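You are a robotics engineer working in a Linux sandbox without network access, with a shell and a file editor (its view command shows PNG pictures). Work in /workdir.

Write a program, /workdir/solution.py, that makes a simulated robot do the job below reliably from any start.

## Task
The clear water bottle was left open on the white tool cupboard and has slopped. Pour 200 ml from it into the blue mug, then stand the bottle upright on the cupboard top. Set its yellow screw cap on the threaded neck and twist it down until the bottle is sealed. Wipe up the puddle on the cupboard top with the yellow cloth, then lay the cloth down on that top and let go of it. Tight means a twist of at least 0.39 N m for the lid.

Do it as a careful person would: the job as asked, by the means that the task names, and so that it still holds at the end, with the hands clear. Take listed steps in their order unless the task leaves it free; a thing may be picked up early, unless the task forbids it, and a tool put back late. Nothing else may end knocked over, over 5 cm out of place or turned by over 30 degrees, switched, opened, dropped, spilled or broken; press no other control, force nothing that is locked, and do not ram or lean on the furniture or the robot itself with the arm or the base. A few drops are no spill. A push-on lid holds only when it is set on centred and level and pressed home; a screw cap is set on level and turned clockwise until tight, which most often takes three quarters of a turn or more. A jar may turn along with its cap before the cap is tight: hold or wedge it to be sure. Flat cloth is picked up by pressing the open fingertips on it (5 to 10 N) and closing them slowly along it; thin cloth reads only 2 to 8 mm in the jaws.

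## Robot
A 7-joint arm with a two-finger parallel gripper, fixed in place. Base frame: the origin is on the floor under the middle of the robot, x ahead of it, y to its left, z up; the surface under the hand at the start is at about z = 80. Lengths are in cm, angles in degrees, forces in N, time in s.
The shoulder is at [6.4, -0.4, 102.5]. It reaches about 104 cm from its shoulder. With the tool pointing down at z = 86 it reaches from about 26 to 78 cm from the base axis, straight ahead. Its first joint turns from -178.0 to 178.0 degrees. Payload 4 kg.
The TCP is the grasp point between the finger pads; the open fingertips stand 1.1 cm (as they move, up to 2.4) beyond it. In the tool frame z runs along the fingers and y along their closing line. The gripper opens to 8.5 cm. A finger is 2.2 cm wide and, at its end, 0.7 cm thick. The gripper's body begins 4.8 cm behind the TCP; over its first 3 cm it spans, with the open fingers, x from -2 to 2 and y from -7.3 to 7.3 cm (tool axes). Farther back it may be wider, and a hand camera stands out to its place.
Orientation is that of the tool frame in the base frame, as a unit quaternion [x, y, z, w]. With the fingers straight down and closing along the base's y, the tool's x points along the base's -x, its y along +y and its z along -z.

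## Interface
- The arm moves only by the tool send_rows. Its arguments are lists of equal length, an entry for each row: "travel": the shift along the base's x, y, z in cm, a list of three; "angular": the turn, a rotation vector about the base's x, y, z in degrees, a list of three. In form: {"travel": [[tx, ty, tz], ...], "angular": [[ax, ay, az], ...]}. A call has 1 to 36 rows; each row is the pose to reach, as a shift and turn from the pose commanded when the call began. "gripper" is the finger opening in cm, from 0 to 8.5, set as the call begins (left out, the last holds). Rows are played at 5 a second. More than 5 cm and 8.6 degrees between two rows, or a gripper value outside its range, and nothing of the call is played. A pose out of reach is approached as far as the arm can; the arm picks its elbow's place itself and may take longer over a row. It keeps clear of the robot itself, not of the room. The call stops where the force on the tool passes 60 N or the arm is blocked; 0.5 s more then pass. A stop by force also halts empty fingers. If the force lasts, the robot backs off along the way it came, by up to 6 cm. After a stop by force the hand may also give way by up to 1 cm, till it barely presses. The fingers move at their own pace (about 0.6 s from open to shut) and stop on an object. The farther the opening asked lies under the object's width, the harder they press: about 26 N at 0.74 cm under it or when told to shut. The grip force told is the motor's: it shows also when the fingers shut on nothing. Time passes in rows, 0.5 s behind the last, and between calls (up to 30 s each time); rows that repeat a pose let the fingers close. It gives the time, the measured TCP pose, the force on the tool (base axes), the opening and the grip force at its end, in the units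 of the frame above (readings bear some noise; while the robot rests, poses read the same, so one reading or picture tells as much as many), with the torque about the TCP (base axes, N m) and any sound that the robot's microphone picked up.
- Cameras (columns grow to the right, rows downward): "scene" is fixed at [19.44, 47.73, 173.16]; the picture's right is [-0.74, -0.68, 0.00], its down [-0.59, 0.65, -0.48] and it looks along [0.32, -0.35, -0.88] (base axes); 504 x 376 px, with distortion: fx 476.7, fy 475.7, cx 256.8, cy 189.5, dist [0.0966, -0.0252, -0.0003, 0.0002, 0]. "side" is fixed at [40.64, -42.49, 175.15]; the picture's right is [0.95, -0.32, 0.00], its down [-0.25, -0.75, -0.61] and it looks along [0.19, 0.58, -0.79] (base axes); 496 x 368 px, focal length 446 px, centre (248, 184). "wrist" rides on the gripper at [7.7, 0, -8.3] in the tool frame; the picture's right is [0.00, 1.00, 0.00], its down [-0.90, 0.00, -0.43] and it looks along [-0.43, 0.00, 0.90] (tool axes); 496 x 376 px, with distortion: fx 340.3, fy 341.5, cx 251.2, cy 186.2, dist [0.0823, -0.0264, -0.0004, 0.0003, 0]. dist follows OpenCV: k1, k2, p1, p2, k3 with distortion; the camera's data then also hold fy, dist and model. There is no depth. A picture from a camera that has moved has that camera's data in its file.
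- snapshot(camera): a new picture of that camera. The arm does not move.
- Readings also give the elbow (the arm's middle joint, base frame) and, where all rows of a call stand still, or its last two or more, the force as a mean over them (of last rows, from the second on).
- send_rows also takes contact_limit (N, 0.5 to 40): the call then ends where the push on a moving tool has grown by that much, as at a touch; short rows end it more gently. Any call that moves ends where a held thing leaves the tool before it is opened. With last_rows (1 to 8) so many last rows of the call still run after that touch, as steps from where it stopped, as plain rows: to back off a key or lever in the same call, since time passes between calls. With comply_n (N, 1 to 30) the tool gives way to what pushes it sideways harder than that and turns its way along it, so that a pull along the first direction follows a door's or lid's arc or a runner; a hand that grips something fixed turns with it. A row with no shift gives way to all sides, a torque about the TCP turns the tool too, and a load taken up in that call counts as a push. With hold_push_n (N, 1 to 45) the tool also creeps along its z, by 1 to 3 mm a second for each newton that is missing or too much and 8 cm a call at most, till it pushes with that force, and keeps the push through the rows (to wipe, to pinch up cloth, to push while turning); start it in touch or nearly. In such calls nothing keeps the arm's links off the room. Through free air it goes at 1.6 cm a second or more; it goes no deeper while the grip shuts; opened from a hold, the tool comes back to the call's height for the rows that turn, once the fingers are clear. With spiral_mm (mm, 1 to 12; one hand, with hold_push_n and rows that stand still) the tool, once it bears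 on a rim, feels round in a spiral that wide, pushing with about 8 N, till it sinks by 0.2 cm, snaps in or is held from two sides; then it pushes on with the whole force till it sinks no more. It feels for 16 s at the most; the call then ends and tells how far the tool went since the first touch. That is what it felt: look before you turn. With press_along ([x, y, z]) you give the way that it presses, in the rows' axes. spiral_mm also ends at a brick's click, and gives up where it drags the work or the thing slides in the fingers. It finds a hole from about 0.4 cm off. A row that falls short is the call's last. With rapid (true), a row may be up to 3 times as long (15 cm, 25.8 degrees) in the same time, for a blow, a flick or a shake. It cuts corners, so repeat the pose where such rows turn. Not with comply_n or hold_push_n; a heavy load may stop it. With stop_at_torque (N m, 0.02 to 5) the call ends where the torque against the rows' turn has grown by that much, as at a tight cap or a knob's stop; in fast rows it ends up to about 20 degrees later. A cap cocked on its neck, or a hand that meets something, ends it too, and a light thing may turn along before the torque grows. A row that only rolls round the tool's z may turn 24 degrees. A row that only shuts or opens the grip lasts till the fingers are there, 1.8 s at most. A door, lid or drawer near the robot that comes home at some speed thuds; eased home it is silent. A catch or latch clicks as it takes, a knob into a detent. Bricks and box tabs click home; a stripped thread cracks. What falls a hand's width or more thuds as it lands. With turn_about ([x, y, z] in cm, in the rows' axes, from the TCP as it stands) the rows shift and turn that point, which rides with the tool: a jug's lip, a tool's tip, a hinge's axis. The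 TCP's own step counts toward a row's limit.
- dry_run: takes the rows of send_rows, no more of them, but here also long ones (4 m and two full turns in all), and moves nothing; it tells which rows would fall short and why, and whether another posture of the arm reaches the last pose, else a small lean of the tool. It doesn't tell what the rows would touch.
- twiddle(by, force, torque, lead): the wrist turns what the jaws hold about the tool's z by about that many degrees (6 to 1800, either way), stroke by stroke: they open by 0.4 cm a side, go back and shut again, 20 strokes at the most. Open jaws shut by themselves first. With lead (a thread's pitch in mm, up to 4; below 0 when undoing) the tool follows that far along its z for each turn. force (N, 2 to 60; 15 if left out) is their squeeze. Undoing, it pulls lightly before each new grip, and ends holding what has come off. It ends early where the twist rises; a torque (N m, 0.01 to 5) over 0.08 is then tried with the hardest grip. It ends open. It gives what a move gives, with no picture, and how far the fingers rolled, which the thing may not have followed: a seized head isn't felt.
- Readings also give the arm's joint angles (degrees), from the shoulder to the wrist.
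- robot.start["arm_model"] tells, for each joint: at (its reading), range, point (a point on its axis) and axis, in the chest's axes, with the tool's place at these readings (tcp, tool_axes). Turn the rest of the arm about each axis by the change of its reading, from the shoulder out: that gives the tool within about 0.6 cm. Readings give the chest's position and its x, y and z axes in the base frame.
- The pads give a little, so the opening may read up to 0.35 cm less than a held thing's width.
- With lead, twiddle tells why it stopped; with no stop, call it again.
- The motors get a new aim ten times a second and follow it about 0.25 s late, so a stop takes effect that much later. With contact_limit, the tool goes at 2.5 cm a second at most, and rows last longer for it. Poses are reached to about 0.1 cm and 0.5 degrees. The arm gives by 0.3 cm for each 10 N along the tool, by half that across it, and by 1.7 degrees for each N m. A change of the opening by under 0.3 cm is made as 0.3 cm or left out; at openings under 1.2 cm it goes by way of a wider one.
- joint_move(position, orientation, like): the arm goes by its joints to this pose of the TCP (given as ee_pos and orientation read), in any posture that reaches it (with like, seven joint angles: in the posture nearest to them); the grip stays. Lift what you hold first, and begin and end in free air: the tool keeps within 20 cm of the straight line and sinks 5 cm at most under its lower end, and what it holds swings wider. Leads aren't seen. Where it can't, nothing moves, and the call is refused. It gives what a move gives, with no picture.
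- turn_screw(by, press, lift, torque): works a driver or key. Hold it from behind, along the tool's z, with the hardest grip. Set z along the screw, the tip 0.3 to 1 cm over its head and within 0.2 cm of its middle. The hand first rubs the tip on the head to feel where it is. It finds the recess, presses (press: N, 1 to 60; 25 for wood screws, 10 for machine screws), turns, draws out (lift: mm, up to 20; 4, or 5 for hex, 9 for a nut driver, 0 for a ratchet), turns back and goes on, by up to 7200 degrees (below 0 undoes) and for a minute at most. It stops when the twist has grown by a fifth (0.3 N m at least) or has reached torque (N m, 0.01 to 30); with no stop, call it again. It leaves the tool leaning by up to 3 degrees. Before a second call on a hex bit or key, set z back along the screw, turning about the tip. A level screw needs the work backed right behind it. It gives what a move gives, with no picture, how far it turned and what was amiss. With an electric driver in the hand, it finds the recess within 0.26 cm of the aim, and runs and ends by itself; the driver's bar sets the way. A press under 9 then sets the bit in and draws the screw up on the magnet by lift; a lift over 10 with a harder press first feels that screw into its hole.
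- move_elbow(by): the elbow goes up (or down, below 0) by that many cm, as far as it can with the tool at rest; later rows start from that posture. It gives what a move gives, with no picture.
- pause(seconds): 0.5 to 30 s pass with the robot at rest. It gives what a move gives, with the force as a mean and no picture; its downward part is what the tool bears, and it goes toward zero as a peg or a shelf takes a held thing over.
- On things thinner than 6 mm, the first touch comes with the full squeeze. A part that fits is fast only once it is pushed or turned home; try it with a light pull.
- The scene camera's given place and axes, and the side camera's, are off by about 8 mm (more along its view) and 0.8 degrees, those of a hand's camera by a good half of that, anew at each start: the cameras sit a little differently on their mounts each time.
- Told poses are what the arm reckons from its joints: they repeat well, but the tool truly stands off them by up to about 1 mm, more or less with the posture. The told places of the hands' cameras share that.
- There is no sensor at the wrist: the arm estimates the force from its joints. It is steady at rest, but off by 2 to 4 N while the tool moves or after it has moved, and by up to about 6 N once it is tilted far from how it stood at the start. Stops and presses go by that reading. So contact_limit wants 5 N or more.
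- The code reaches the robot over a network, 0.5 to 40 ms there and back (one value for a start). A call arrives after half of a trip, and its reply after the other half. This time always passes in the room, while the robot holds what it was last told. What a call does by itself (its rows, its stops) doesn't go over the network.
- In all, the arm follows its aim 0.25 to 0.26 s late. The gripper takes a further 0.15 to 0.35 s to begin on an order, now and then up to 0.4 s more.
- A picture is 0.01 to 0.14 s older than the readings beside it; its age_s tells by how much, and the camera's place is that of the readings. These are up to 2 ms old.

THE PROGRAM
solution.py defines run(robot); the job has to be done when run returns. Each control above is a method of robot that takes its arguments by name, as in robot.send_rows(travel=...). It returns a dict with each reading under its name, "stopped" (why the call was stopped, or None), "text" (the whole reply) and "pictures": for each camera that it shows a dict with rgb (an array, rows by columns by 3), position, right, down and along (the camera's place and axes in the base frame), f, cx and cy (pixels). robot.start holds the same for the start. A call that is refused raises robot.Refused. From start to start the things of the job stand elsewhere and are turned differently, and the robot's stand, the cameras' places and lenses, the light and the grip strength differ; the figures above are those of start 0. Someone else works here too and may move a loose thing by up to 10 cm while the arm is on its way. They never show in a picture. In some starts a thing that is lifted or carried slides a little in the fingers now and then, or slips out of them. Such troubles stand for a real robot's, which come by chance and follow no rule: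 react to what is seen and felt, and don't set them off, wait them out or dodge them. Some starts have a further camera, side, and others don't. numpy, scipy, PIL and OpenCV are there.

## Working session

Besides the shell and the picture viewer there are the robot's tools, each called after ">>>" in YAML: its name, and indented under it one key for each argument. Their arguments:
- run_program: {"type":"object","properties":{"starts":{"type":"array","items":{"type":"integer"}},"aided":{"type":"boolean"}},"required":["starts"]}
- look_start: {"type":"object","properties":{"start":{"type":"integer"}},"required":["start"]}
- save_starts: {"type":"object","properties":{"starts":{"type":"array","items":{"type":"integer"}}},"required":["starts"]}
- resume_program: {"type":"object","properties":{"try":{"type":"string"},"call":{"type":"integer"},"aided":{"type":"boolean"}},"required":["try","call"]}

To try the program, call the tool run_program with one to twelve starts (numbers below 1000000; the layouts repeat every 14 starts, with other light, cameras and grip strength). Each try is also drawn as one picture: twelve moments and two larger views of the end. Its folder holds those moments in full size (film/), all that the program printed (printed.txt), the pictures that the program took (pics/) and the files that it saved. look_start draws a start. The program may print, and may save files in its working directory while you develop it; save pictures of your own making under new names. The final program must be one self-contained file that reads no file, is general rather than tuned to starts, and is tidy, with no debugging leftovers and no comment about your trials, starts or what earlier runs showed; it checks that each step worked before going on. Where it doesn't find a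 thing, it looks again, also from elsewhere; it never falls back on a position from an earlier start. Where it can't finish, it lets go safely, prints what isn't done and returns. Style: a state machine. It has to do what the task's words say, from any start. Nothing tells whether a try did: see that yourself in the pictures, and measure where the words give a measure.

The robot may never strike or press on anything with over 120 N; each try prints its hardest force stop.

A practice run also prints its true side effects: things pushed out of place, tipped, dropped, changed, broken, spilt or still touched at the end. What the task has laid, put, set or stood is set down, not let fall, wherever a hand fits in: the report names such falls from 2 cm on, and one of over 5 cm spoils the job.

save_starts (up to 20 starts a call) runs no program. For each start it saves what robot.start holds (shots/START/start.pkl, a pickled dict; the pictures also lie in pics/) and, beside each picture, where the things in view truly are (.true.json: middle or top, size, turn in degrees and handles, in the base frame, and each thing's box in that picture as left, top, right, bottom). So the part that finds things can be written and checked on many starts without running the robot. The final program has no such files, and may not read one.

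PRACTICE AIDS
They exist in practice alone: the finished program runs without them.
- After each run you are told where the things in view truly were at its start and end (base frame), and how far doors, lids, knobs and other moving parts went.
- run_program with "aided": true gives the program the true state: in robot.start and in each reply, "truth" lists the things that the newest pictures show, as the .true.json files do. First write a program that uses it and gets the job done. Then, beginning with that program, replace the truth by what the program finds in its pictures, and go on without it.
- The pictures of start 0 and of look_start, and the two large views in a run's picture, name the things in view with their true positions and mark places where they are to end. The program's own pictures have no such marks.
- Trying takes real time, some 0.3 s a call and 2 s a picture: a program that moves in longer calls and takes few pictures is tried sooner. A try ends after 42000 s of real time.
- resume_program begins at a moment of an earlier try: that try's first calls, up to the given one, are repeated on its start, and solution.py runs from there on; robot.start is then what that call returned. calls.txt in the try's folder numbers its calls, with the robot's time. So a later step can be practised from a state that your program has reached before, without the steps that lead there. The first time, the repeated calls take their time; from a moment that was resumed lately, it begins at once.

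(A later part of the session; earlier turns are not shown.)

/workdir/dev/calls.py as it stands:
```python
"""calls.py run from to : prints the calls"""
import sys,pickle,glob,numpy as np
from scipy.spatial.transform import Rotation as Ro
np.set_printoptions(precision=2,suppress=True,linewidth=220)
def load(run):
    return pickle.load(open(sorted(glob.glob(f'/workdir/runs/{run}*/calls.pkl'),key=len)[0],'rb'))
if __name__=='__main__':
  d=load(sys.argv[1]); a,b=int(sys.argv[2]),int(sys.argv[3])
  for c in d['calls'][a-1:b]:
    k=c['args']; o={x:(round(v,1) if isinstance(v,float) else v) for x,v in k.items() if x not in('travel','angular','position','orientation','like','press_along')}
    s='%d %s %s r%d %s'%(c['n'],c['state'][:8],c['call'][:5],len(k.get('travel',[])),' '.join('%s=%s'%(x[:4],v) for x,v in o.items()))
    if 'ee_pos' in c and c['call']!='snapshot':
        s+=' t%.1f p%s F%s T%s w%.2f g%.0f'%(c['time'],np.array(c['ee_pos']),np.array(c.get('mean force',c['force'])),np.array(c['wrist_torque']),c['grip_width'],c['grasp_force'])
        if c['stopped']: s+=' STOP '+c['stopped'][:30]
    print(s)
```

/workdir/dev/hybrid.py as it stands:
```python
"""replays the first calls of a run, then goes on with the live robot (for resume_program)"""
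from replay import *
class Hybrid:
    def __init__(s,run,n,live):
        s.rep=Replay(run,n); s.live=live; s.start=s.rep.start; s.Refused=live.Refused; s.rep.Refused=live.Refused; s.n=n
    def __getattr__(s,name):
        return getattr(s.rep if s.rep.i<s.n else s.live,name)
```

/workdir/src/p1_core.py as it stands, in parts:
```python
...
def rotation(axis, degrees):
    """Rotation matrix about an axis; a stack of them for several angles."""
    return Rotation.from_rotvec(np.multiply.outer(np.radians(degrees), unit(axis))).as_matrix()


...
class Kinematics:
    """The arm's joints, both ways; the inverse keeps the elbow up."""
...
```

```bash
cd /workdir; cat dev/exp_cal.py | cut -c1-220; cat dev/exp_leak.py | cut -c1-220; for d in runs/04[3-8]* runs/05[01]*; do echo == $d; cut -c1-170 $d/printed.txt | head -24; done
```

```text
from harness import *
from calls import load
def run(robot):
    spy=Spy(robot); arm=Arm(spy); C=load('039_start3')['calls']
    ax=np.array(C[117]['args']['press_along']); spy.snapshot(camera='wrist')
    on=arm.pose.to_local(spy.truth['lid']['centre'])*[1,0,1]; down=arm.pose.R.T@ax; p0=arm.pose.p
    def T():
        a=[-arm.torque@ax]; arm.rest(); a.append(-arm.torque@ax); return np.mean(a)
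    def turn(deg,P): arm.press(P,ax,arc(arm.pose,arm.pose.R@down,deg,arm.pose.to_base(on),1.5))
    print('rel0',rel(spy)-54); P=42
    arm.press(P,ax,rows=15); print('idle %.2f'%T())
    for step in (7,7,7,7,7,7,7,7):
        turn(step,P); a=T(); spy.snapshot(camera='wrist'); r=rel(spy)-54; y=spy.truth['water bottle']['yaw']
        o=[]
        for i in range(3): turn(-1.2,P); o.append(T())
        print('rel %.1f bot %.0f P %.0f adv %.2f T %.2f then'%(r,y,-arm.force@ax,(arm.pose.p-p0)@ax,a),np.round(o,2),LOG[-1:])
    turn(12,P); a=T(); spy.snapshot(camera='wrist'); r=rel(spy)-54
    arm.grip(4.5); print('open: rel %.1f T %.2f -> %.2f'%(r,a,T()))
from hybrid import *
def leak(job,spy):
    arm,moves,room=job.arm,job.moves,job.room
    plan=moves.grasp(); moves.grip_pitch,opening=plan.detail
    job.travel(plan,opening); g=plan.path[-1]
    arm.move(g.backed(5.5)); arm.move(g,g,step=1.2); arm.grip(5.0,rows=5)
    arm.move(g.moved(2*UP),g.moved(2*UP).backed(6)); 
    up=Pose(room.point(-20,-2,20),g.R); arm.move(up)
    ax=direction(heading_of(g.R[:,2])); s=1 if arm.joints[6]>0 else -1; print(s,arm.joints)
    arm.play(arc(up,ax,s*140,up.p)); o=[]
    for i in range(8):
        arm.rest(20); o.append(float(arm.force[2]))
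    job.eyes.renew_fixed(); job.eyes.snap()
    print('Fz',o,'tilt',spy.truth['water bottle']['tilt'])
def run(robot):
    spy,job=make(Hybrid('049_start5',196,robot))
    def tighten_cap(): leak(job,spy)
    job.tighten_cap=tighten_cap
    try: job.run()
    finally: finish(spy,job)
== runs/043_start20
hook 0 0 lid [59.6, 22.4, 101.5] 2 bottle [59.4, 22.1, 90.9] 2 under 20.87 F [ 0.3 -0.1 -2.8] None
   pressed lid [59.6, 22.4, 101.4] 2 bottle [59.4, 22.1, 90.7] 2 under 20.74 F [-0.63 -0.76  4.62] None
hook 0.35 0 lid [59.7, 22.4, 101.5] 3 bottle [59.4, 22.0, 90.8] 3 under 20.84 F [ 0.4  0.1 -1.9] None
   pressed lid [59.7, 22.4, 101.4] 3 bottle [59.4, 22.0, 90.7] 3 under 20.75 F [-0.26 -1.26  4.66] None
hook -0.35 0 lid [59.2, 21.7, 101.5] 3 bottle [58.8, 21.2, 90.8] 3 under 20.85 F [ 0.  -1.4 -1.3] None
   pressed lid [59.2, 21.7, 101.4] 3 bottle [58.9, 21.2, 90.8] 3 under 20.77 F [-0.43 -1.56  4.77] None
hook 0 0.35 lid [58.5, 21.4, 101.6] 4 bottle [58.2, 20.8, 91.0] 4 under 20.99 F [-1.  -0.5 -2.5] None
   pressed lid [58.6, 21.4, 101.4] 4 bottle [58.2, 20.8, 90.8] 4 under 20.75 F [-0.12 -1.59  5.1 ] None
hook 0 -0.35 lid [58.5, 20.6, 101.5] 5 bottle [57.9, 19.9, 90.9] 5 under 20.91 F [-0.5 -1.2 -0.8] None
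   pressed lid [58.5, 20.6, 101.4] 4 bottle [58.0, 19.9, 90.8] 5 under 20.77 F [-0.68 -1.71  4.81] None
hook 0.35 0.35 lid [57.9, 20.4, 101.5] 5 bottle [57.4, 19.7, 90.9] 5 under 20.85 F [ 0.4 -0.9 -2.2] None
   pressed lid [58.0, 20.4, 101.4] 5 bottle [57.4, 19.7, 90.8] 5 under 20.78 F [-0.72 -1.19  5.05] None
hook -0.35 -0.35 lid [57.5, 19.1, 101.6] 5 bottle [56.9, 18.3, 91.0] 5 under 20.95 F [ 0.4 -0.3 -1.7] None
   pressed lid [57.6, 19.2, 101.4] 6 bottle [56.9, 18.4, 90.8] 6 under 20.80 F [-0.26 -1.22  4.33] None
hook 0 0.55 lid [56.4, 18.7, 101.6] 6 bottle [55.7, 17.8, 91.0] 6 under 20.95 F [ 1.  -0.1 -0.9] None
   pressed lid [56.6, 18.8, 101.5] 6 bottle [55.8, 17.8, 90.9] 7 under 20.81 F [-0.68 -1.03  4.82] None
hook -0.55 0 lid [55.5, 17.4, 101.6] 4 bottle [55.1, 16.9, 91.0] 4 under 20.97 F [ 0.5 -0.2  1.1] None
   pressed lid [55.5, 17.4, 101.5] 4 bottle [55.0, 16.9, 90.9] 4 under 20.89 F [-0.45 -0.23  4.62] None
hook 0.55 0 lid [55.4, 17.2, 101.7] 2 bottle [55.2, 16.8, 91.0] 2 under 21.01 F [ 1.1 -0.9  0.2] None
   pressed lid [55.4, 17.2, 101.6] 2 bottle [55.2, 16.9, 90.9] 2 under 20.91 F [-0.45 -0.86  4.71] None
hook 0 -0.55 lid [55.6, 16.3, 101.6] 3 bottle [55.3, 15.9, 90.9] 3 under 20.91 F [-0.1 -0.9 -0.3] None
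   pressed lid [55.6, 16.4, 101.4] 3 bottle [55.3, 16.0, 90.8] 3 under 20.75 F [-0.41 -0.29  4.73] None
rim lid [55.1, 16.1, 101.7] 4 bottle [54.7, 15.6, 91.0] 3 under 21.00 F [-0.3 -0.5  1.1] stopped in row 10: the force on the tool changed by as much as was asked; the com
time: 272.5
== runs/044_start20
behind lid [-1.68  0.28 11.1 ] 16 bot [1.24 0.4  0.9 ] 16 F [-0.34 -0.68 -2.2 ] rel -20
slide lid [-1.32  0.32 11.2 ] 16 bot [1.58 0.3  0.9 ] 16 F [-1.24 -1.32 -2.3 ] rel -20
slide lid [-1.1   0.37 11.2 ] 16 bot [1.8  0.35 1.  ] 16 F [-0.7  -0.72 -2.  ] rel -20
slide lid [-0.82  0.35 11.1 ] 16 bot [2.08 0.33 0.9 ] 16 F [-0.41 -2.45 -2.6 ] rel -21
slide lid [-0.54  0.33 11.2 ] 16 bot [2.44 0.37 1.  ] 16 F [-0.85 -0.85 -2.6 ] rel -20
slide lid [-0.18  0.37 11.2 ] 15 bot [2.65 0.28 0.9 ] 15 F [-1.14 -0.97 -2.  ] rel -21
slide lid [ 0.03  0.42 11.1 ] 15 bot [2.86 0.34 0.9 ] 15 F [-1.28 -1.74 -2.3 ] rel -21
right lid [ 0.18  0.41 11.1 ] 13 bot [2.44 0.37 0.7 ] 13 F [ 0.  -1.7 -2.3] rel -20
right lid [ 0.24  0.34 11.  ] 9 bot [1.88 0.42 0.5 ] 9 F [-1.12 -0.69 -2.5 ] rel -20
right lid [ 0.3   0.26 11.  ] 6 bot [1.37 0.24 0.4 ] 6 F [-0.69 -0.58 -2.1 ] rel -21
right lid [ 0.32  0.4  10.9 ] 3 bot [0.8  0.29 0.3 ] 3 F [-1.48 -0.73 -2.1 ] rel -20
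right lid [ 0.46  0.39 10.9 ] 0 bot [0.38 0.32 0.2 ] 0 F [-0.56 -0.74 -2.8 ] rel -21
right lid [ 0.32  0.4  10.8 ] 3 bot [-0.18  0.37  0.2 ] 3 F [-0.19 -1.47 -1.9 ] rel -21
centre lid [-0.04  0.36 10.7 ] 3 bot [-0.54  0.33  0.1 ] 3 F [-1.15 -1.11 -1.6 ] rel -21
pressed lid [ 0.02  0.28 10.7 ] 3 bot [-0.48  0.25  0.  ] 3 F [-1.16 -0.54  4.78] rel -21
ccw lid [ 0.01  0.14 10.7 ] 2 bot [-0.16 -0.27  0.  ] 2 F [-0.13 -1.55  7.  ] rel -24
lifted lid [ 0.02  0.28 12.1 ] 2 bot [-0.21  0.09  1.5 ] 2 F [-0.39 -0.46 -2.  ] rel -24
== runs/045_start20
start lid [ 0.   0.  10.6] 0 bot [0. 0. 0.] 0 F [-0.86 -0.07  0.4 ] rel -21
[-0.21 -0.01  2.88]
up lid [-0.56  0.05 11.2 ] 5 bot [0.43 0.11 0.6 ] 5 F [-1.38 -1.31 -2.7 ] rel -20
up lid [-1.12  0.23 12.  ] 11 bot [0.94 0.28 1.5 ] 11 F [-0.07 -1.77 -2.9 ] rel -20
up lid [-1.67  0.42 12.7 ] 16 bot [1.31 0.46 2.5 ] 16 F [-0.21  0.09 -2.9 ] rel -21
down lid [-1.67  0.42 12.5 ] 16 bot [1.24 0.4  2.2 ] 16 F [-0.14 -0.91 -2.3 ] rel -21
down lid [-1.67  0.42 12.3 ] 16 bot [1.24 0.4  2.  ] 16 F [ 0.26 -2.01 -2.1 ] rel -21
down lid [-1.67  0.42 12.1 ] 16 bot [1.24 0.4  1.9 ] 16 F [ 0.83 -1.13 -2.7 ] rel -21
down lid [-1.67  0.42 11.9 ] 16 bot [1.38 0.39 1.7 ] 16 F [-0.83 -1.49 -2.3 ] rel -21
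down lid [-1.74  0.35 11.6 ] 16 bot [1.1  0.41 1.3 ] 15 F [-0.75 -1.43 -2.3 ] rel -21
down lid [-1.67  0.42 11.4 ] 16 bot [1.24 0.4  1.1 ] 16 F [ 0.17 -1.43 -2.4 ] rel -21
down lid [-1.74  0.35 11.1 ] 16 bot [1.09 0.27 0.9 ] 15 F [-0.91 -0.78 -2.5 ] rel -21
== runs/046_start20
start lid [ 0.06 -0.08 11.9 ] 0 bot [0. 0. 0.] 0 F [-0.37 -1.1  -1.8 ] rel -19
behind lid [-1.59  0.48 11.3 ] 18 bot [0. 0. 0.] 0 F [-1.09 -2.11 -0.4 ] rel -21
slide lid [-1.39  0.4  11.3 ] 19 bot [0. 0. 0.] 0 F [-1.58 -1.08  0.  ] rel -20
slide lid [-1.03  0.44 11.3 ] 18 bot [0.  0.  0.1] 0 F [-0.05 -1.49  1.3 ] rel -20
slide lid [-0.75  0.42 11.3 ] 18 bot [ 0.14 -0.01  0.1 ] 1 F [-0.19 -0.55  2.  ] rel -20
slide lid [-0.45  0.53 11.4 ] 18 bot [0.29 0.12 0.1 ] 2 F [-1.15 -1.11  3.  ] rel -20
slide lid [-0.18  0.37 11.4 ] 18 bot [0.43 0.11 0.1 ] 2 F [-1.39 -1.45  5.8 ] rel -21
slide lid [ 0.18  0.41 11.4 ] 18 bot [0.72 0.08 0.2 ] 4 F [-1.15 -2.82  5.8 ] rel -20
right lid [ 0.18  0.41 11.4 ] 15 bot [0.72 0.08 0.2 ] 4 F [-0.65 -1.08  7.7 ] rel -20
right lid [ 0.32  0.4  11.4 ] 12 bot [0.72 0.08 0.2 ] 4 F [-2.19 -1.6  11.7 ] rel -20
right lid [ 0.24  0.34 11.4 ] 10 bot [0.72 0.08 0.2 ] 4 F [-1.97 -2.47 14.6 ] rel -19
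right lid [ 0.47  0.53 11.2 ] 20 bot [0.79 0.15 0.2 ] 5 F [-0.95 -2.12 14.2 ] rel -21
right lid [ 0.39  0.46 10.9 ] 39 bot [0.87 0.21 0.2 ] 5 F [-2.05 -0.83 11.1 ] rel -25
right lid [ 0.54  0.59 10.8 ] 44 bot [0.94 0.28 0.2 ] 5 F [-1.46 -0.45  7.4 ] rel -26
centre lid [ 0.19  0.55 10.8 ] 45 bot [0.73 0.23 0.2 ] 4 F [-1.68 -0.64  2.4 ] rel -27
pressed lid [ 0.25  0.48 10.7 ] 49 bot [0.87 0.21 0.2 ] 4 F [-1.91 -0.56  6.29] rel -28
lifted lid [ 0.18  0.41 12.2 ] 48 bot [0.58 0.1  0.1 ] 3 F [-0.44 -1.03 -1.  ] rel -28
== runs/047_start20
== runs/048_start20
== runs/050_start5
The mug holds 198 ml.
Fz [np.float64(1.52), np.float64(1.54), np.float64(1.56), np.float64(1.59), np.float64(1.61), np.float64(1.61)] tilt 140
Not done: seal the bottle, wipe up the puddle, lay the cloth down.
== runs/051_start5
The mug holds 198 ml.
-1 [ -9.   36.1  -3.6 136.7  68.7 -75.3  -6.1]
Fz [0.81, 0.85, 0.84, 0.84, 0.86, 0.9, 0.9, 0.92] tilt 140
Not done: seal the bottle, wipe up the puddle, lay the cloth down.
```

```bash
cd /workdir; for d in runs/04[01]*; do echo == $d; cut -c1-170 $d/printed.txt | head -14; done; grep -l "open: rel" runs/*/printed.txt; python3 dev/calls.py 062_start2004 210 222 | cut -c1-150; python3 dev/calls.py 060_start57 276 296 | cut -c1-150
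```

```text
== runs/040_start3
rel0 0.27527414247362003
idle -0.12
rel 6.7 bot 72 P 41 adv 0.12 T 0.26 then [-0.21 -0.47 -0.4 ] []
rel 8.8 bot 71 P 38 adv 0.16 T 0.18 then [-0.14 -0.45 -0.36] []
rel 10.8 bot 71 P 40 adv 0.18 T 0.45 then [-0.11 -0.43 -0.56] []
rel 14.0 bot 71 P 40 adv 0.22 T 0.24 then [-0.15 -0.55 -0.71] []
rel 16.7 bot 71 P 40 adv 0.22 T 0.32 then [-0.1  -0.49 -0.76] []
rel 17.5 bot 69 P 41 adv 0.25 T 0.38 then [-0.08 -0.51 -0.74] []
rel 19.1 bot 67 P 40 adv 0.28 T 0.59 then [-0.01 -0.29 -0.7 ] []
rel 19.9 bot 65 P 40 adv 0.28 T 0.22 then [-0.13 -0.36 -0.68] []
open: rel 22.0 T 0.32 -> -0.20
== runs/041_start101
The mug holds 206 ml.
The cap took a twist of 0.47 N m.
The job is done.
runs/040_start3/printed.txt
210 twist_in send_ r17  t306.9 p[68.71 26.08 98.37] F[ 1.1 -1.7 -0.3] T[ 0.14 -0.16  0.29] w3.12 g33
211 twist_in send_ r25 cont=12 t311.9 p[78.78 24.54 98.5 ] F[ 3.5 -0.1  1.3] T[-0.01 -0.16  0.07] w3.12 g33 STOP stopped in row 22: the force o
212 twist_in send_ r12 hold=28.0 t314.8 p[79.4  25.05 98.71] F[-13.74   0.56  18.66] T[-0.11 -0.08 -0.04] w3.16 g33
213 twist_in send_ r9 hold=28.0 t317.1 p[79.62 25.43 98.69] F[-12.6   0.9  22.8] T[-0.45 -0.3   0.37] w3.16 g33
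214 twist_in send_ r9 hold=28.0 t319.4 p[79.82 25.91 98.52] F[-13.4   1.2  21.9] T[-0.38 -0.42  0.41] w3.24 g33
215 twist_in send_ r2  t320.3 p[79.43 25.62 98.27] F[-4.   1.2  9.2] T[ 0.02 -0.37  0.3 ] w3.20 g32
216 twist_in send_ r2  t321.2 p[79.2  25.58 98.15] F[-0.5  0.1  4.1] T[ 0.17 -0.36  0.37] w3.20 g32
217 twist_in send_ r9  t323.5 p[79.06 25.   98.14] F[-1.5 -0.7  3.2] T[ 0.37 -0.04  0.53] w3.20 g33
218 twist_in send_ r12 hold=31.9 t326.4 p[79.85 25.36 98.52] F[-16.67   1.36  20.98] T[-0.11 -0.4   0.19] w3.20 g33
219 twist_in send_ r2  t327.3 p[79.51 25.08 98.33] F[-6.6  0.7 13.8] T[ 0.31 -0.25  0.56] w3.16 g33
220 twist_in send_ r2  t328.2 p[79.24 24.96 98.18] F[-0.9 -1.1  6.1] T[ 0.43 -0.01  0.58] w3.16 g33
221 twist_in send_ r2  t329.1 p[79.12 24.92 98.12] F[ 0.2 -1.   3. ] T[0.39 0.02 0.5 ] w3.16 g33
222 twist_in send_ r15  t332.6 p[68.79 25.72 98.09] F[ 1.9 -1.1 -2.6] T[0.14 0.17 0.2 ] w3.16 g33
276 twist_in send_ r17  t510.4 p[41.69 29.86 98.9 ] F[-0.4 -1.5  0.5] T[0.3  0.01 0.38] w3.12 g30
277 twist_in send_ r19 cont=12 t514.8 p[50.93 29.79 98.94] F[-4.2  0.  -0.6] T[ 0.04 -0.51  0.15] w3.12 g29
278 twist_in send_ r19 cont=12 t518.7 p[58.09 29.83 99.23] F[-2.4 -0.1  3.1] T[ 0.03 -0.03  0.06] w3.12 g30 STOP stopped in row 17: the force o
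279 twist_in send_ r12 hold=25.5 t521.6 p[58.16 30.   99.24] F[-14.77  -2.54  17.17] T[-0.08 -0.07 -0.03] w3.12 g29
280 twist_in send_ r9 hold=25.5 t523.9 p[58.33 30.28 99.26] F[-14.6  -1.3  19.6] T[-0.38 -0.08  0.28] w3.17 g30
281 twist_in send_ r9 hold=25.5 t526.3 p[58.4  30.33 99.29] F[-14.6  -2.2  17.5] T[-0.28 -0.46  0.49] w3.17 g30
282 twist_in send_ r2  t527.2 p[58.18 30.19 99.15] F[-3.4 -0.6  2.6] T[ 0.11 -0.43  0.32] w3.17 g30
283 twist_in send_ r2  t528.2 p[58.13 30.09 99.12] F[-1.6 -0.3  1. ] T[ 0.25 -0.4   0.41] w3.17 g30
284 twist_in send_ r9  t530.5 p[58.   29.97 99.13] F[-4.3  1.5  1.2] T[0.37 0.02 0.21] w3.17 g30
285 twist_in send_ r12 hold=29.1 t533.5 p[58.45 30.29 99.34] F[-15.93   0.31  19.45] T[ 0.06 -0.46  0.2 ] w3.17 g30
286 twist_in send_ r9 hold=29.1 t535.8 p[58.57 30.27 99.35] F[-17.2  -1.7  23.7] T[-0.25 -0.49  0.39] w3.17 g29
287 twist_in send_ r9 hold=29.1 t538.1 p[58.64 30.47 99.08] F[-16.2  -0.3  21. ] T[-0.12 -0.32  0.51] w3.19 g30
288 twist_in send_ r2  t539.1 p[58.39 30.13 98.97] F[-2.6  0.5  2.9] T[ 0.27 -0.25  0.53] w3.17 g30
289 twist_in send_ r2  t540.0 p[58.37 30.18 98.98] F[-1.7 -0.6  2. ] T[ 0.3  -0.1   0.52] w3.17 g29
290 twist_in send_ r9  t542.4 p[58.16 30.04 98.9 ] F[-3.3  1.6  0.3] T[0.51 0.02 0.35] w3.17 g30
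291 twist_in send_ r12 hold=32.1 t545.3 p[58.84 30.43 99.18] F[-16.27   1.08  22.19] T[ 0.08 -0.24  0.21] w3.17 g30
292 twist_in send_ r9 hold=32.1 t547.6 p[58.97 30.25 99.05] F[-16.3  -1.2  26.3] T[-0.23 -0.4   0.38] w3.12 g29
293 twist_in send_ r2  t548.6 p[58.54 30.01 98.84] F[-2.9  0.6  6.7] T[ 0.22 -0.26  0.35] w3.12 g29
294 twist_in send_ r2  t549.5 p[58.45 29.96 98.82] F[-1.2 -1.2  2.1] T[ 0.37 -0.23  0.48] w3.12 g29
295 twist_in send_ r24  t555.0 p[41.64 30.   98.78] F[-2.  -1.5  0.7] T[ 0.27 -0.37  0.27] w3.12 g28
296 twist_in send_ r17  t559.0 p[ 56.82  29.88 102.73] F[-1.  -1.3 -3.4] T[ 0.2  -0.14  0.14] w3.12 g29
```

```bash
cd /workdir; cat > dev/t_bias.py <<'E'
"""joint-space bias of the wrench estimate, from free-air calls; then the twist in the wedge without it"""
import sys,glob,os,re,pickle; sys.path[:0]=['/workdir/dev','/workdir/src']
from p5_job import *; from calls import load
np.set_printoptions(precision=2,suppress=True,linewidth=200)
def jac(K,q):
    axes,shift,P,A=np.eye(3),np.zeros(3),[],[]
    for point,axis,change in zip(K.points,K.axes,q-K.at):
        P.append(axes@point+shift); A.append(axes@axis); axes=axes@rotation(axis,change); shift=P[-1]-axes@point
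    tcp=axes@K.tool.p+shift
    return np.array([[*np.cross(a,(tcp-p)/100),*a] for p,a in zip(P,A)])  # J^T, 7x6
def rows(run):
    d=load(run); K=Kinematics(d['start']); q0=np.array(d['start']['joint angles']); out=[]
    for c in d['calls']:
        if 'joint angles' not in c or c['call']=='snapshot': continue
        q=np.array(c['joint angles']); out.append(dict(c=c,q=q,dq=q-q0,JT=jac(K,q),w=np.r_[c['force'],c['wrist_torque']],R=Rotation.from_quat(c['orientation']).as_matrix())); q0=q
    return out
RUNS=[os.path.basename(d) for d in sorted(glob.glob('/workdir/runs/0[456]*')) if os.path.exists(d+'/calls.pkl') and os.path.basename(d)[:3] in('042','049','052','054','060','062')]
if __name__=='__main__':
  for run in RUNS[::2]:
    r=rows(run); free=[x for x in r if x['c']['call']=='joint_move']
    X=np.vstack([np.hstack([np.linalg.pinv(x['JT'])*np.tanh(x['dq']/1.0)]) for x in free]); Y=np.concatenate([x['w'] for x in free]); W=np.tile([1,1,1,5,5,5],len(free))
    f=np.linalg.lstsq(X*W[:,None],Y*W,rcond=None)[0]; res=(Y-X@f).reshape(-1,6)
    th=[x for x in r if x['c']['state']=='thread_cap' and abs(x['dq'][6])>20 and x['c']['call']=='send_rows']
    print(run,len(free),'f',f,'sd raw',Y.reshape(-1,6).std(0),'res',res.std(0))
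    print('    thread tz',np.array([x['w'][3:]@x['R'][:,2] for x in th])[:12],np.sign([x['dq'][6] for x in th])[:2])
E
python3 dev/t_bias.py
```

```text
042_start11 33 f [-0.12 -0.01  0.08 -0.01 -0.01 -0.02  0.01] sd raw [0.7  1.1  0.74 0.16 0.16 0.09] res [0.68 1.06 0.7  0.15 0.17 0.09]
    thread tz [ 0.1  -0.13  0.07  0.06 -0.07  0.05 -0.04  0.08] [-1.  1.]
042_start22 20 f [-0.05 -0.2   0.03  0.04 -0.08  0.1   0.06] sd raw [0.91 1.25 1.06 0.17 0.11 0.15] res [0.68 1.09 0.99 0.17 0.13 0.15]
    thread tz [-0.08  0.22  0.01  0.21  0.15  0.13 -0.    0.22] [-1.  1.]
042_start31 20 f [ 0.17  0.03 -0.12  0.07 -0.01  0.04 -0.07] sd raw [1.22 0.81 0.89 0.15 0.21 0.16] res [1.17 0.81 1.   0.15 0.21 0.16]
    thread tz [-0.1   0.   -0.04 -0.05 -0.2   0.   -0.08  0.02] [-1.  1.]
049_start20 52 f [ 0.02  0.09  0.01 -0.08  0.   -0.01 -0.  ] sd raw [0.82 0.48 0.74 0.14 0.15 0.14] res [0.8  0.49 0.75 0.15 0.16 0.15]
    thread tz [-0.09  0.11 -0.    0.   -0.04  0.01 -0.03 -0.02] [-1.  1.]
049_start5 35 f [-0.04 -0.09  0.01 -0.05 -0.01 -0.04  0.02] sd raw [0.73 1.27 1.11 0.2  0.19 0.15] res [0.76 1.28 1.1  0.18 0.16 0.15]
    thread tz [-0.    0.03  0.18  0.01 -0.04  0.    0.    0.05] [-1.  1.]
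052_start43 29 f [-0.04 -0.04 -0.02 -0.09  0.02  0.04  0.02] sd raw [0.83 0.94 0.62 0.21 0.14 0.16] res [0.71 0.94 0.67 0.21 0.12 0.14]
    thread tz [ 0.08 -0.08 -0.03 -0.01 -0.05 -0.01  0.01 -0.04] [-1.  1.]
052_start49 27 f [-0.01 -0.11 -0.05  0.06 -0.02 -0.    0.01] sd raw [0.95 1.19 0.9  0.14 0.14 0.12] res [0.91 1.18 0.86 0.14 0.13 0.12]
    thread tz [0.2  0.16 0.13 0.2  0.18 0.2  0.06 0.1 ] [-1.  1.]
052_start52 23 f [-0.04  0.02  0.04 -0.02 -0.03  0.07 -0.04] sd raw [1.11 0.77 1.05 0.13 0.17 0.15] res [1.07 0.7  1.03 0.13 0.16 0.14]
    thread tz [-0.1  -0.19 -0.09 -0.05 -0.08 -0.05 -0.34 -0.16] [-1.  1.]
054_start1034 23 f [ 0.04  0.02 -0.02 -0.11 -0.03  0.04 -0.05] sd raw [0.74 1.04 0.99 0.21 0.14 0.16] res [0.67 0.94 1.02 0.19 0.14 0.16]
    thread tz [-0.16 -0.16 -0.09 -0.09 -0.17 -0.16 -0.16 -0.01] [-1.  1.]
062_start2004 24 f [ 0.01  0.09 -0.02 -0.04  0.01 -0.02 -0.02] sd raw [0.97 0.63 0.83 0.13 0.15 0.14] res [0.97 0.63 0.8  0.13 0.15 0.13]
    thread tz [-0.01  0.1  -0.02 -0.02 -0.2   0.06 -0.21 -0.06 -0.07 -0.07 -0.05 -0.14] [-1.  1.]
```

```bash
cd /workdir; cat > dev/t_bias2.py <<'E'
from t_bias import *
T=[]
for run in [os.path.basename(d) for d in sorted(glob.glob('/workdir/runs/039*')) if os.path.exists(d+'/calls.pkl')]+RUNS:
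    cs=load(run)['calls']; tw=[]; adv=[]; p0=None; free=[]
    for a,c in zip(cs,cs[1:]):
        k=c['args']
        if c['state']=='twist_in_corner' and c['call']=='send_rows' and 'press_along' in k:
            ax=np.array(k['press_along']); sq=c['grasp_force']
            if p0 is None: p0=np.array(a['ee_pos'])
            adv.append('%s%.2f'%('|' if len(k['travel'])==12 else '',(c['ee_pos']-p0)@ax))
            if len(k['travel'])!=12: tw.append((k['hold_push_n'],-np.dot(c['force'],ax),-np.dot(c['wrist_torque'],ax)))
    if not tw: continue
    log=open(f'/workdir/runs/{run}/log.txt').read()
    a=re.findall(r'thread_cap .*REL (-?[\d.]+)',log); b=re.findall(r'twist_in_corner .*REL (-?[\d.]+)',log)
    if not b: continue
    dr=(float(b[-1])-float(a[-1])+180)%360-180; tw=np.array(tw); T.append((*tw.mean(0),tw[:,0].max(),dr,sq))
    print('%-13s sq %.0f P %.0f..%.0f F %.0f T %.2f dREL %.0f adv'%(run,sq,tw[0,0],tw[-1,0],*tw.mean(0)[1:],dr),' '.join(adv))
T=np.array(T); c=T[:,2]/T[:,0]; print('c per asked N %.4f +- %.4f'%(c.mean(),c.std()/len(c)**.5),'F/P',(T[:,1]/T[:,0]).mean()); print(np.polyfit(T[:,3],T[:,4],1))
E
python3 dev/t_bias2.py
```

```text
039_start0    sq 26 P 23..29 F 25 T 0.34 dREL 16 adv |0.06 0.14 0.18 |0.18 0.23 0.29 |0.23 0.71
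039_start2    sq 35 P 24..30 F 24 T -0.26 dREL 13 adv |0.11 0.19 0.18 |0.17 0.29 0.31 |0.33 0.47 0.47
039_start3    sq 44 P 24..30 F 26 T 0.26 dREL 18 adv |-0.01 0.05 0.06 |0.05 0.08 0.12 |0.07 0.13 0.14
039_start6    sq 37 P 24..30 F 26 T 0.39 dREL 16 adv |0.01 0.02 0.03 |0.07 0.08 0.10 |0.11 0.16 0.16
042_start11   sq 37 P 31..31 F 28 T 0.41 dREL 16 adv |0.12 0.28 0.64
042_start22   sq 37 P 31..31 F 28 T 0.72 dREL 15 adv |0.19 0.41 0.76
042_start26   sq 37 P 31..39 F 32 T 0.51 dREL 23 adv |0.12 0.19 0.34 |0.29 0.44 0.49 |0.47 0.59
042_start31   sq 43 P 31..39 F 35 T 0.85 dREL 25 adv |0.03 0.08 0.06 |0.06 0.11 0.12 |0.13 0.17 0.18
049_start20   sq 30 P 25..32 F 27 T 0.28 dREL 16 adv |0.04 0.13 0.18 |0.15 0.28 0.36 |0.32 0.45 0.78
049_start4    sq 27 P 23..29 F 24 T 0.61 dREL 15 adv |-0.01 0.03 0.09 |0.04 0.25 0.44 |0.47 0.53 0.61
049_start5    sq 30 P 26..33 F 27 T 0.66 dREL 14 adv |0.07 0.15 0.19 |0.16 0.28 0.34 |0.32 0.51 1.03
049_start9    sq 34 P 31..38 F 33 T 0.28 dREL 20 adv |0.03 0.08 0.26 |0.29 0.44 0.51 |0.50 0.97
052_start43   sq 28 P 24..30 F 27 T 0.52 dREL 17 adv |0.03 0.08 0.10 |0.12 0.18 0.21 |0.16 0.27 0.31
052_start44   sq 40 P 31..31 F 30 T 0.42 dREL 16 adv |0.24 0.42 0.51 |0.56
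052_start49   sq 32 P 28..31 F 28 T 0.24 dREL 15 adv |0.07 0.14 0.17 |0.18 0.57
052_start50   sq 36 P 31..39 F 32 T 0.85 dREL 19 adv |0.10 0.18 0.24 |0.32 0.45 0.50 |0.42 0.64
052_start52   sq 30 P 26..29 F 27 T 0.48 dREL 15 adv |0.04 0.14 0.22 |0.22 0.34 0.82
052_start55   sq 29 P 24..31 F 26 T 0.32 dREL 16 adv |0.03 0.06 0.04 |0.07 0.13 0.13 |0.15 0.22 0.26
054_start1034 sq 32 P 27..31 F 26 T 0.64 dREL 15 adv |0.09 0.18 0.34 |0.32 0.44 0.70
060_start57   sq 29 P 26..32 F 27 T 0.47 dREL 15 adv |0.04 0.13 0.15 |0.15 0.22 0.47 |0.52 0.71
062_start2004 sq 33 P 28..28 F 25 T 0.53 dREL 14 adv |0.19 0.31 0.52 |0.59
c per asked N 0.0152 +- 0.0017 F/P 0.9454549743930889
[ 0.68 -5.22]
```

```bash
cd /workdir; ls; cmp solution.py solution_061.py && echo same; grep -n "def twist" -A75 src/p5_job.py | head -220
```

```text
dev
pics
runs
shots
solution.py
solution_041.py
solution_053.py
solution_061.py
src
src_bak1
src_bak2
src_bak3
src_bak4
src_bak5
src_bak6
start0
view
same
534:    def twist_in_corner(self):
535-        arm, (_, stood, tilting, away, slide) = self.arm, self.wedge
536-        on_axis, down = self.cap_in_hand, stood.R.T @ -UP
537-        self.home = stood
538-        arm.play([stood, *tilting])
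539-        wedged = arm.touch(-(slide + 2.5) * away, limit=12, step=0.5)
540-        twist = self.twist(on_axis, down) if wedged and self.holds_cap() else 0.0
541-        turned = tilting[-1].R.T @ arm.pose.R
542-        back = [Pose(pose.to_base(on_axis - turned @ on_axis), pose.R @ turned) for pose in [*tilting[::-1], stood]]
543-        arm.move(back[0], step=0.7)
544-        arm.play(back)
545-        arm.touch(-1.2 * UP)
546-        self.leave_cap()
547-        if twist < TIGHT_NM and self.visits["twist_in_corner"] < 3:
548-            return self.tighten_cap
549-        if twist >= TIGHT_NM:
550-            self.finished("seal the bottle")
551-        print(f"The cap took a twist of {twist:.2f} N m.")
552-        return self.check_puddle
553-
554:    def twist(self, on_axis, down):
555-        """Turns the cap of the wedged bottle in strokes, pushing ever harder; gives the greatest twist felt."""
556-        arm, touched, twists = self.arm, self.arm.pose.p, [0.0]
557-        axis = arm.pose.R @ down
558-
559-        def turning(degrees, step):
560-            return arc(arm.pose, axis, degrees, arm.pose.to_base(on_axis), step)
561-
562-        def pads_slip():
563-            return (arm.pose.p - touched) @ axis > 0.55
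564-
565-        for push in min(arm.squeeze, 36.0) * np.array([0.86, 0.98, 1.08]):
566-            arm.press(push, axis, rows=12)
567-            idle, turned = arm.torque @ axis, 0.0
568-            while turned < WEDGE_TWIST and not pads_slip():
569-                arm.press(push, axis, turning(WEDGE_TWIST / 2, 2.0))
570-                twists.append(idle - arm.torque @ axis)
571-                turned += WEDGE_TWIST / 2
572-            slipped = pads_slip()
573-            self.unload(axis)
574-            if slipped:
575-                break
576-            arm.play(turning(-turned, 4.0))
577-        return max(twists)
578-
579-    # ------------------------------------------------------------------ wiping
580-
581-    def check_puddle(self):
582-        """Takes a fresh look at the puddle and at what stands beside it."""
583-        self.look_at(self.room.place_of("puddle") + 6 * self.room.frame.R[:, 0], 46, -35, 68)
584-        return self.take_cloth
585-
586-    def take_cloth(self):
587-        arm = self.arm
588-        self.search("cloth")
589-        plan = self.need(self.moves.pinch(), "pick the cloth up")
590-        self.travel(plan, CLOTH_OPENING)
591-        if self.eyes.cloth_has_moved():
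592-            return self.take_cloth
593-        pinch = plan.path[-1]
594-        arm.move(pinch.moved(3 * UP))
595-        arm.touch(-3.5 * UP, limit=5, step=0.2)
596-        arm.press(7, -UP, rows=5)
597-        for opening in (5.2, 3.9, 2.6, 1.3, 0):
598-            arm.press(7, -UP, rows=4, gripper=opening)
599-        self.held, self.home = "cloth", pinch
600-        arm.move(arm.pose.moved(5 * UP), step=1.0)
601-        arm.move(plan.path[0], step=2.0)
602-        return self.wipe if self.holds_cloth() else self.take_cloth
603-
604-    def holds_cloth(self):
605-        if self.arm.width < 0.15:
606-            self.held = None
607-        return self.held is not None
608-
609-    def wipe(self):
610-        arm = self.arm
611-        (above, poses), lifted = self.need(self.moves.wipe(), "wipe").detail, arm.pose
612-        arm.move(above, poses[0].moved(1.5 * UP), step=2.0)
613-        if self.holds_cloth():
614-            arm.press(7, -UP, rows=8)
615-            for goal in [*poses[1:], *poses[-2::-1]]:
616-                arm.press(7, -UP, through([arm.pose, goal.raised_to(arm.pose.height)], 0.9))
617-        arm.move(arm.pose.raised_to(lifted.height), lifted, step=2.0)
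618-        return self.lay_cloth if self.holds_cloth() else self.take_cloth
619-
620-    def lay_cloth(self):
621-        arm = self.arm
622-        arm.move(arm.pose.raised_to(5.5), step=1.5)
623-        arm.touch(-2.0 * UP, limit=5)
624-        arm.grip(6.0)
625-        self.held = None
626-        arm.move(arm.pose.moved(15 * UP))
627-        return self.check_top
628-
629-    def check_top(self):
```

```bash
cd /workdir; sed -n 400,535p src/p5_job.py; cat dev/t_bias2.py; cat dev/t_bias.py
```

```text
        arm, aimed_at = self.arm, self.room.places["bottle"]
        for pose in self.moves.neck_views(self.over_neck(0).R):
            arm.move(pose)
            view = self.eyes.look(skip=("cap",))
            if "bottle" in view.found or not self.holds_cap():
                break
        if "bottle" not in view.found or apart(self.room.places["bottle"], aimed_at) > 1.5:
            return self.put_cap_back
        if not self.cap_sits_well(view):
            return self.put_cap_back
        if self.tap_cap_on():
            return self.cap_is_on
        arm.move(arm.pose.moved(2 * UP))
        return self.set_cap if self.visits["set_cap"] % 2 else self.put_cap_back

    def tap_cap_on(self, cell=0.03):
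        """The cap has under a millimetre of play, and rubbing it round only drags the bottle along. So it
        is tapped on the rim, each time where the neck most likely is, until it sinks; False if it does not."""
        arm, foot = self.arm, self.room.places["bottle"]
        x, y = np.mgrid[-0.6:0.6:cell, -0.6:0.6:cell]
        chance = (0.15 ** 2 + x * x + y * y) ** -2

        def underside():
            return arm.pose.to_base(self.cap_in_hand) - foot

        def tap(shift, rim):
            above = self.over_neck(rim + 0.35).moved(shift)
            arm.move(arm.pose.raised_to(max(arm.pose.height, above.height)), above, above, step=1.5)
            arm.touch(-1.25 * UP, limit=5, step=0.125)

        tap(0.5 * direction(self.stroke.heading), BOTTLE_HEIGHT + 0.3)  # off the middle, to feel the rim's height
        arm.press(6, -UP, rows=4)
        self.unload(-UP)
        rims = [underside()[2]]
        for _ in range(self.TAPS):
            if not self.holds_cap() or abs(rims[-1] - BOTTLE_HEIGHT) > 0.8:
                break
            likeliest, rim = cv2.GaussianBlur(chance, (0, 0), 0.05 / cell).argmax(), np.median(rims[-5:])
            tap([x.flat[likeliest], y.flat[likeliest], 0], max(rim, rims[-1]))
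            if underside()[2] < rim - 0.12:
                arm.press(8, -UP)
                self.unload(-UP)
                if underside()[2] < rim - 0.4:
                    return self.holds_cap()
            at_x, at_y, height = underside()
            chance[np.hypot(x - at_x, y - at_y) < 0.08] *= 0.2
            rims.append(height)
        return False

    def cap_is_on(self):
        self.eyes.shapes["bottle"] = CAPPED
        self.eyes.shapes.pop("cap", None)
        self.leave_cap()
        return self.thread_cap

    def unload(self, along):
        """Takes the push along a direction off, so that the hand stays put when it opens."""
        for _ in range(4):
            push = -self.arm.force @ along
            if push < 3.5:
                return
            self.arm.play([self.arm.pose.moved(-0.045 * push * along)] * 2)

    def thread_cap(self):
        """Runs the cap down stroke by stroke. Once it seats, the bottle merely turns along."""
        arm, aimed_at = self.arm, self.room.places["bottle"]
        plan = self.need(self.moves.thread(), "turn the cap")
        self.travel(plan, 4.6)
        shift = self.last_look("bottle", aimed_at)
        if shift is None:
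            return self.thread_cap
        heading, lean, span = plan.detail
        axis = at_height(aimed_at + shift, CAP_SEAT + 0.15)
        start = cap_grip(axis, heading, lean, 0.25)
        self.cap_in_hand = start.to_local(axis)
        arm.move(start.moved(2.5 * UP), start, start, step=1.5)
        for _ in range(int(np.ceil(430 / span))):
            arm.grip(0, rows=3)
            arm.press(8, -UP, rows=4)
            arm.press(8, -UP, arc(arm.pose, -UP, span, axis))
            self.unload(-UP)
            arm.grip(4.6, rows=2)
            arm.play([*arc(start, -UP, span, axis)[::-1], start, start])
        self.leave_cap()
        return self.tighten_cap

    def tighten_cap(self):
        """Carries the bottle by its cap to where it can be tilted into the corner."""
        arm, aimed_at = self.arm, self.room.places["bottle"]
        plan = self.need(self.moves.wedge(), "wedge the bottle in the corner")
        self.travel(plan, 4.6)
        shift = self.last_look("bottle", aimed_at)
        if shift is None:
            return self.tighten_cap
        self.wedge = plan.detail
        grip, stood = self.wedge.grip.moved(shift), self.wedge.stood
        arm.move(grip.moved(1.5 * UP), grip, grip, step=1.5)
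        arm.settle_at(grip)
        arm.grip(0)
        self.held, self.home = "bottle", stood
        self.cap_in_hand = arm.pose.to_local(at_height(aimed_at + shift, CAP_SEAT)) * [1, 0, 1]
        arm.move(grip.moved(1.2 * UP), step=0.4)
        if self.holds_cap():
            arm.move(stood.moved(1.2 * UP), step=1.0)
        if not self.holds_cap():
            return self.regrip_cap
        if not arm.touch(-2.0 * UP, limit=7, step=0.15):
            return self.cap_came_off
        return self.twist_in_corner if arm.pose.height < stood.height + 0.3 else self.regrip_cap

    def leave_cap(self):
        """Opens the fingers on the bottle's cap and looks where the bottle stands."""
        arm, under = self.arm, self.arm.pose.to_base(self.cap_in_hand)
        arm.grip(4.8)
        self.held = None
        arm.move(arm.pose.moved(3 * UP), sighting(under, arm.pose.R))
        self.eyes.forget("bottle")
        self.room.places["bottle"] = at_height(under, 0)
        self.find("bottle")

    def regrip_cap(self):
        """Stands a bottle that has slid in the fingers down, to take it anew."""
        if self.holds_cap():
            self.set_down(self.home.height)
        self.leave_cap()
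        return self.tighten_cap

    def cap_came_off(self):
        """The bottle did not come along, so the thread has not taken: the cap has to be set on anew."""
        self.held, self.home = "cap", Pose(self.cap_home - self.arm.pose.R @ self.cap_in_hand, self.arm.pose.R)
        self.eyes.shapes = dict(SHAPES)
        self.eyes.current.pop("bottle", None)
        return self.put_cap_back

    def twist_in_corner(self):
        arm, (_, stood, tilting, away, slide) = self.arm, self.wedge
from t_bias import *
T=[]
for run in [os.path.basename(d) for d in sorted(glob.glob('/workdir/runs/039*')) if os.path.exists(d+'/calls.pkl')]+RUNS:
    cs=load(run)['calls']; tw=[]; adv=[]; p0=None; free=[]
    for a,c in zip(cs,cs[1:]):
        k=c['args']
        if c['state']=='twist_in_corner' and c['call']=='send_rows' and 'press_along' in k:
            ax=np.array(k['press_along']); sq=c['grasp_force']
            if p0 is None: p0=np.array(a['ee_pos'])
            adv.append('%s%.2f'%('|' if len(k['travel'])==12 else '',(c['ee_pos']-p0)@ax))
            if len(k['travel'])!=12: tw.append((k['hold_push_n'],-np.dot(c['force'],ax),-np.dot(c['wrist_torque'],ax)))
    if not tw: continue
    log=open(f'/workdir/runs/{run}/log.txt').read()
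    a=re.findall(r'thread_cap .*REL (-?[\d.]+)',log); b=re.findall(r'twist_in_corner .*REL (-?[\d.]+)',log)
    if not b: continue
    dr=(float(b[-1])-float(a[-1])+180)%360-180; tw=np.array(tw); T.append((*tw.mean(0),tw[:,0].max(),dr,sq))
    print('%-13s sq %.0f P %.0f..%.0f F %.0f T %.2f dREL %.0f adv'%(run,sq,tw[0,0],tw[-1,0],*tw.mean(0)[1:],dr),' '.join(adv))
T=np.array(T); c=T[:,2]/T[:,0]; print('c per asked N %.4f +- %.4f'%(c.mean(),c.std()/len(c)**.5),'F/P',(T[:,1]/T[:,0]).mean()); print(np.polyfit(T[:,3],T[:,4],1))
"""joint-space bias of the wrench estimate, from free-air calls; then the twist in the wedge without it"""
import sys,glob,os,re,pickle; sys.path[:0]=['/workdir/dev','/workdir/src']
from p5_job import *; from calls import load
np.set_printoptions(precision=2,suppress=True,linewidth=200)
def jac(K,q):
    axes,shift,P,A=np.eye(3),np.zeros(3),[],[]
    for point,axis,change in zip(K.points,K.axes,q-K.at):
        P.append(axes@point+shift); A.append(axes@axis); axes=axes@rotation(axis,change); shift=P[-1]-axes@point
    tcp=axes@K.tool.p+shift
    return np.array([[*np.cross(a,(tcp-p)/100),*a] for p,a in zip(P,A)])  # J^T, 7x6
def rows(run):
    d=load(run); K=Kinematics(d['start']); q0=np.array(d['start']['joint angles']); out=[]
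    for c in d['calls']:
        if 'joint angles' not in c or c['call']=='snapshot': continue
        q=np.array(c['joint angles']); out.append(dict(c=c,q=q,dq=q-q0,JT=jac(K,q),w=np.r_[c['force'],c['wrist_torque']],R=Rotation.from_quat(c['orientation']).as_matrix())); q0=q
    return out
RUNS=[os.path.basename(d) for d in sorted(glob.glob('/workdir/runs/0[456]*')) if os.path.exists(d+'/calls.pkl') and os.path.basename(d)[:3] in('042','049','052','054','060','062')]
if __name__=='__main__':
  for run in RUNS[::2]:
    r=rows(run); free=[x for x in r if x['c']['call']=='joint_move']
    X=np.vstack([np.hstack([np.linalg.pinv(x['JT'])*np.tanh(x['dq']/1.0)]) for x in free]); Y=np.concatenate([x['w'] for x in free]); W=np.tile([1,1,1,5,5,5],len(free))
    f=np.linalg.lstsq(X*W[:,None],Y*W,rcond=None)[0]; res=(Y-X@f).reshape(-1,6)
    th=[x for x in r if x['c']['state']=='thread_cap' and abs(x['dq'][6])>20 and x['c']['call']=='send_rows']
    print(run,len(free),'f',f,'sd raw',Y.reshape(-1,6).std(0),'res',res.std(0))
    print('    thread tz',np.array([x['w'][3:]@x['R'][:,2] for x in th])[:12],np.sign([x['dq'][6] for x in th])[:2])
```

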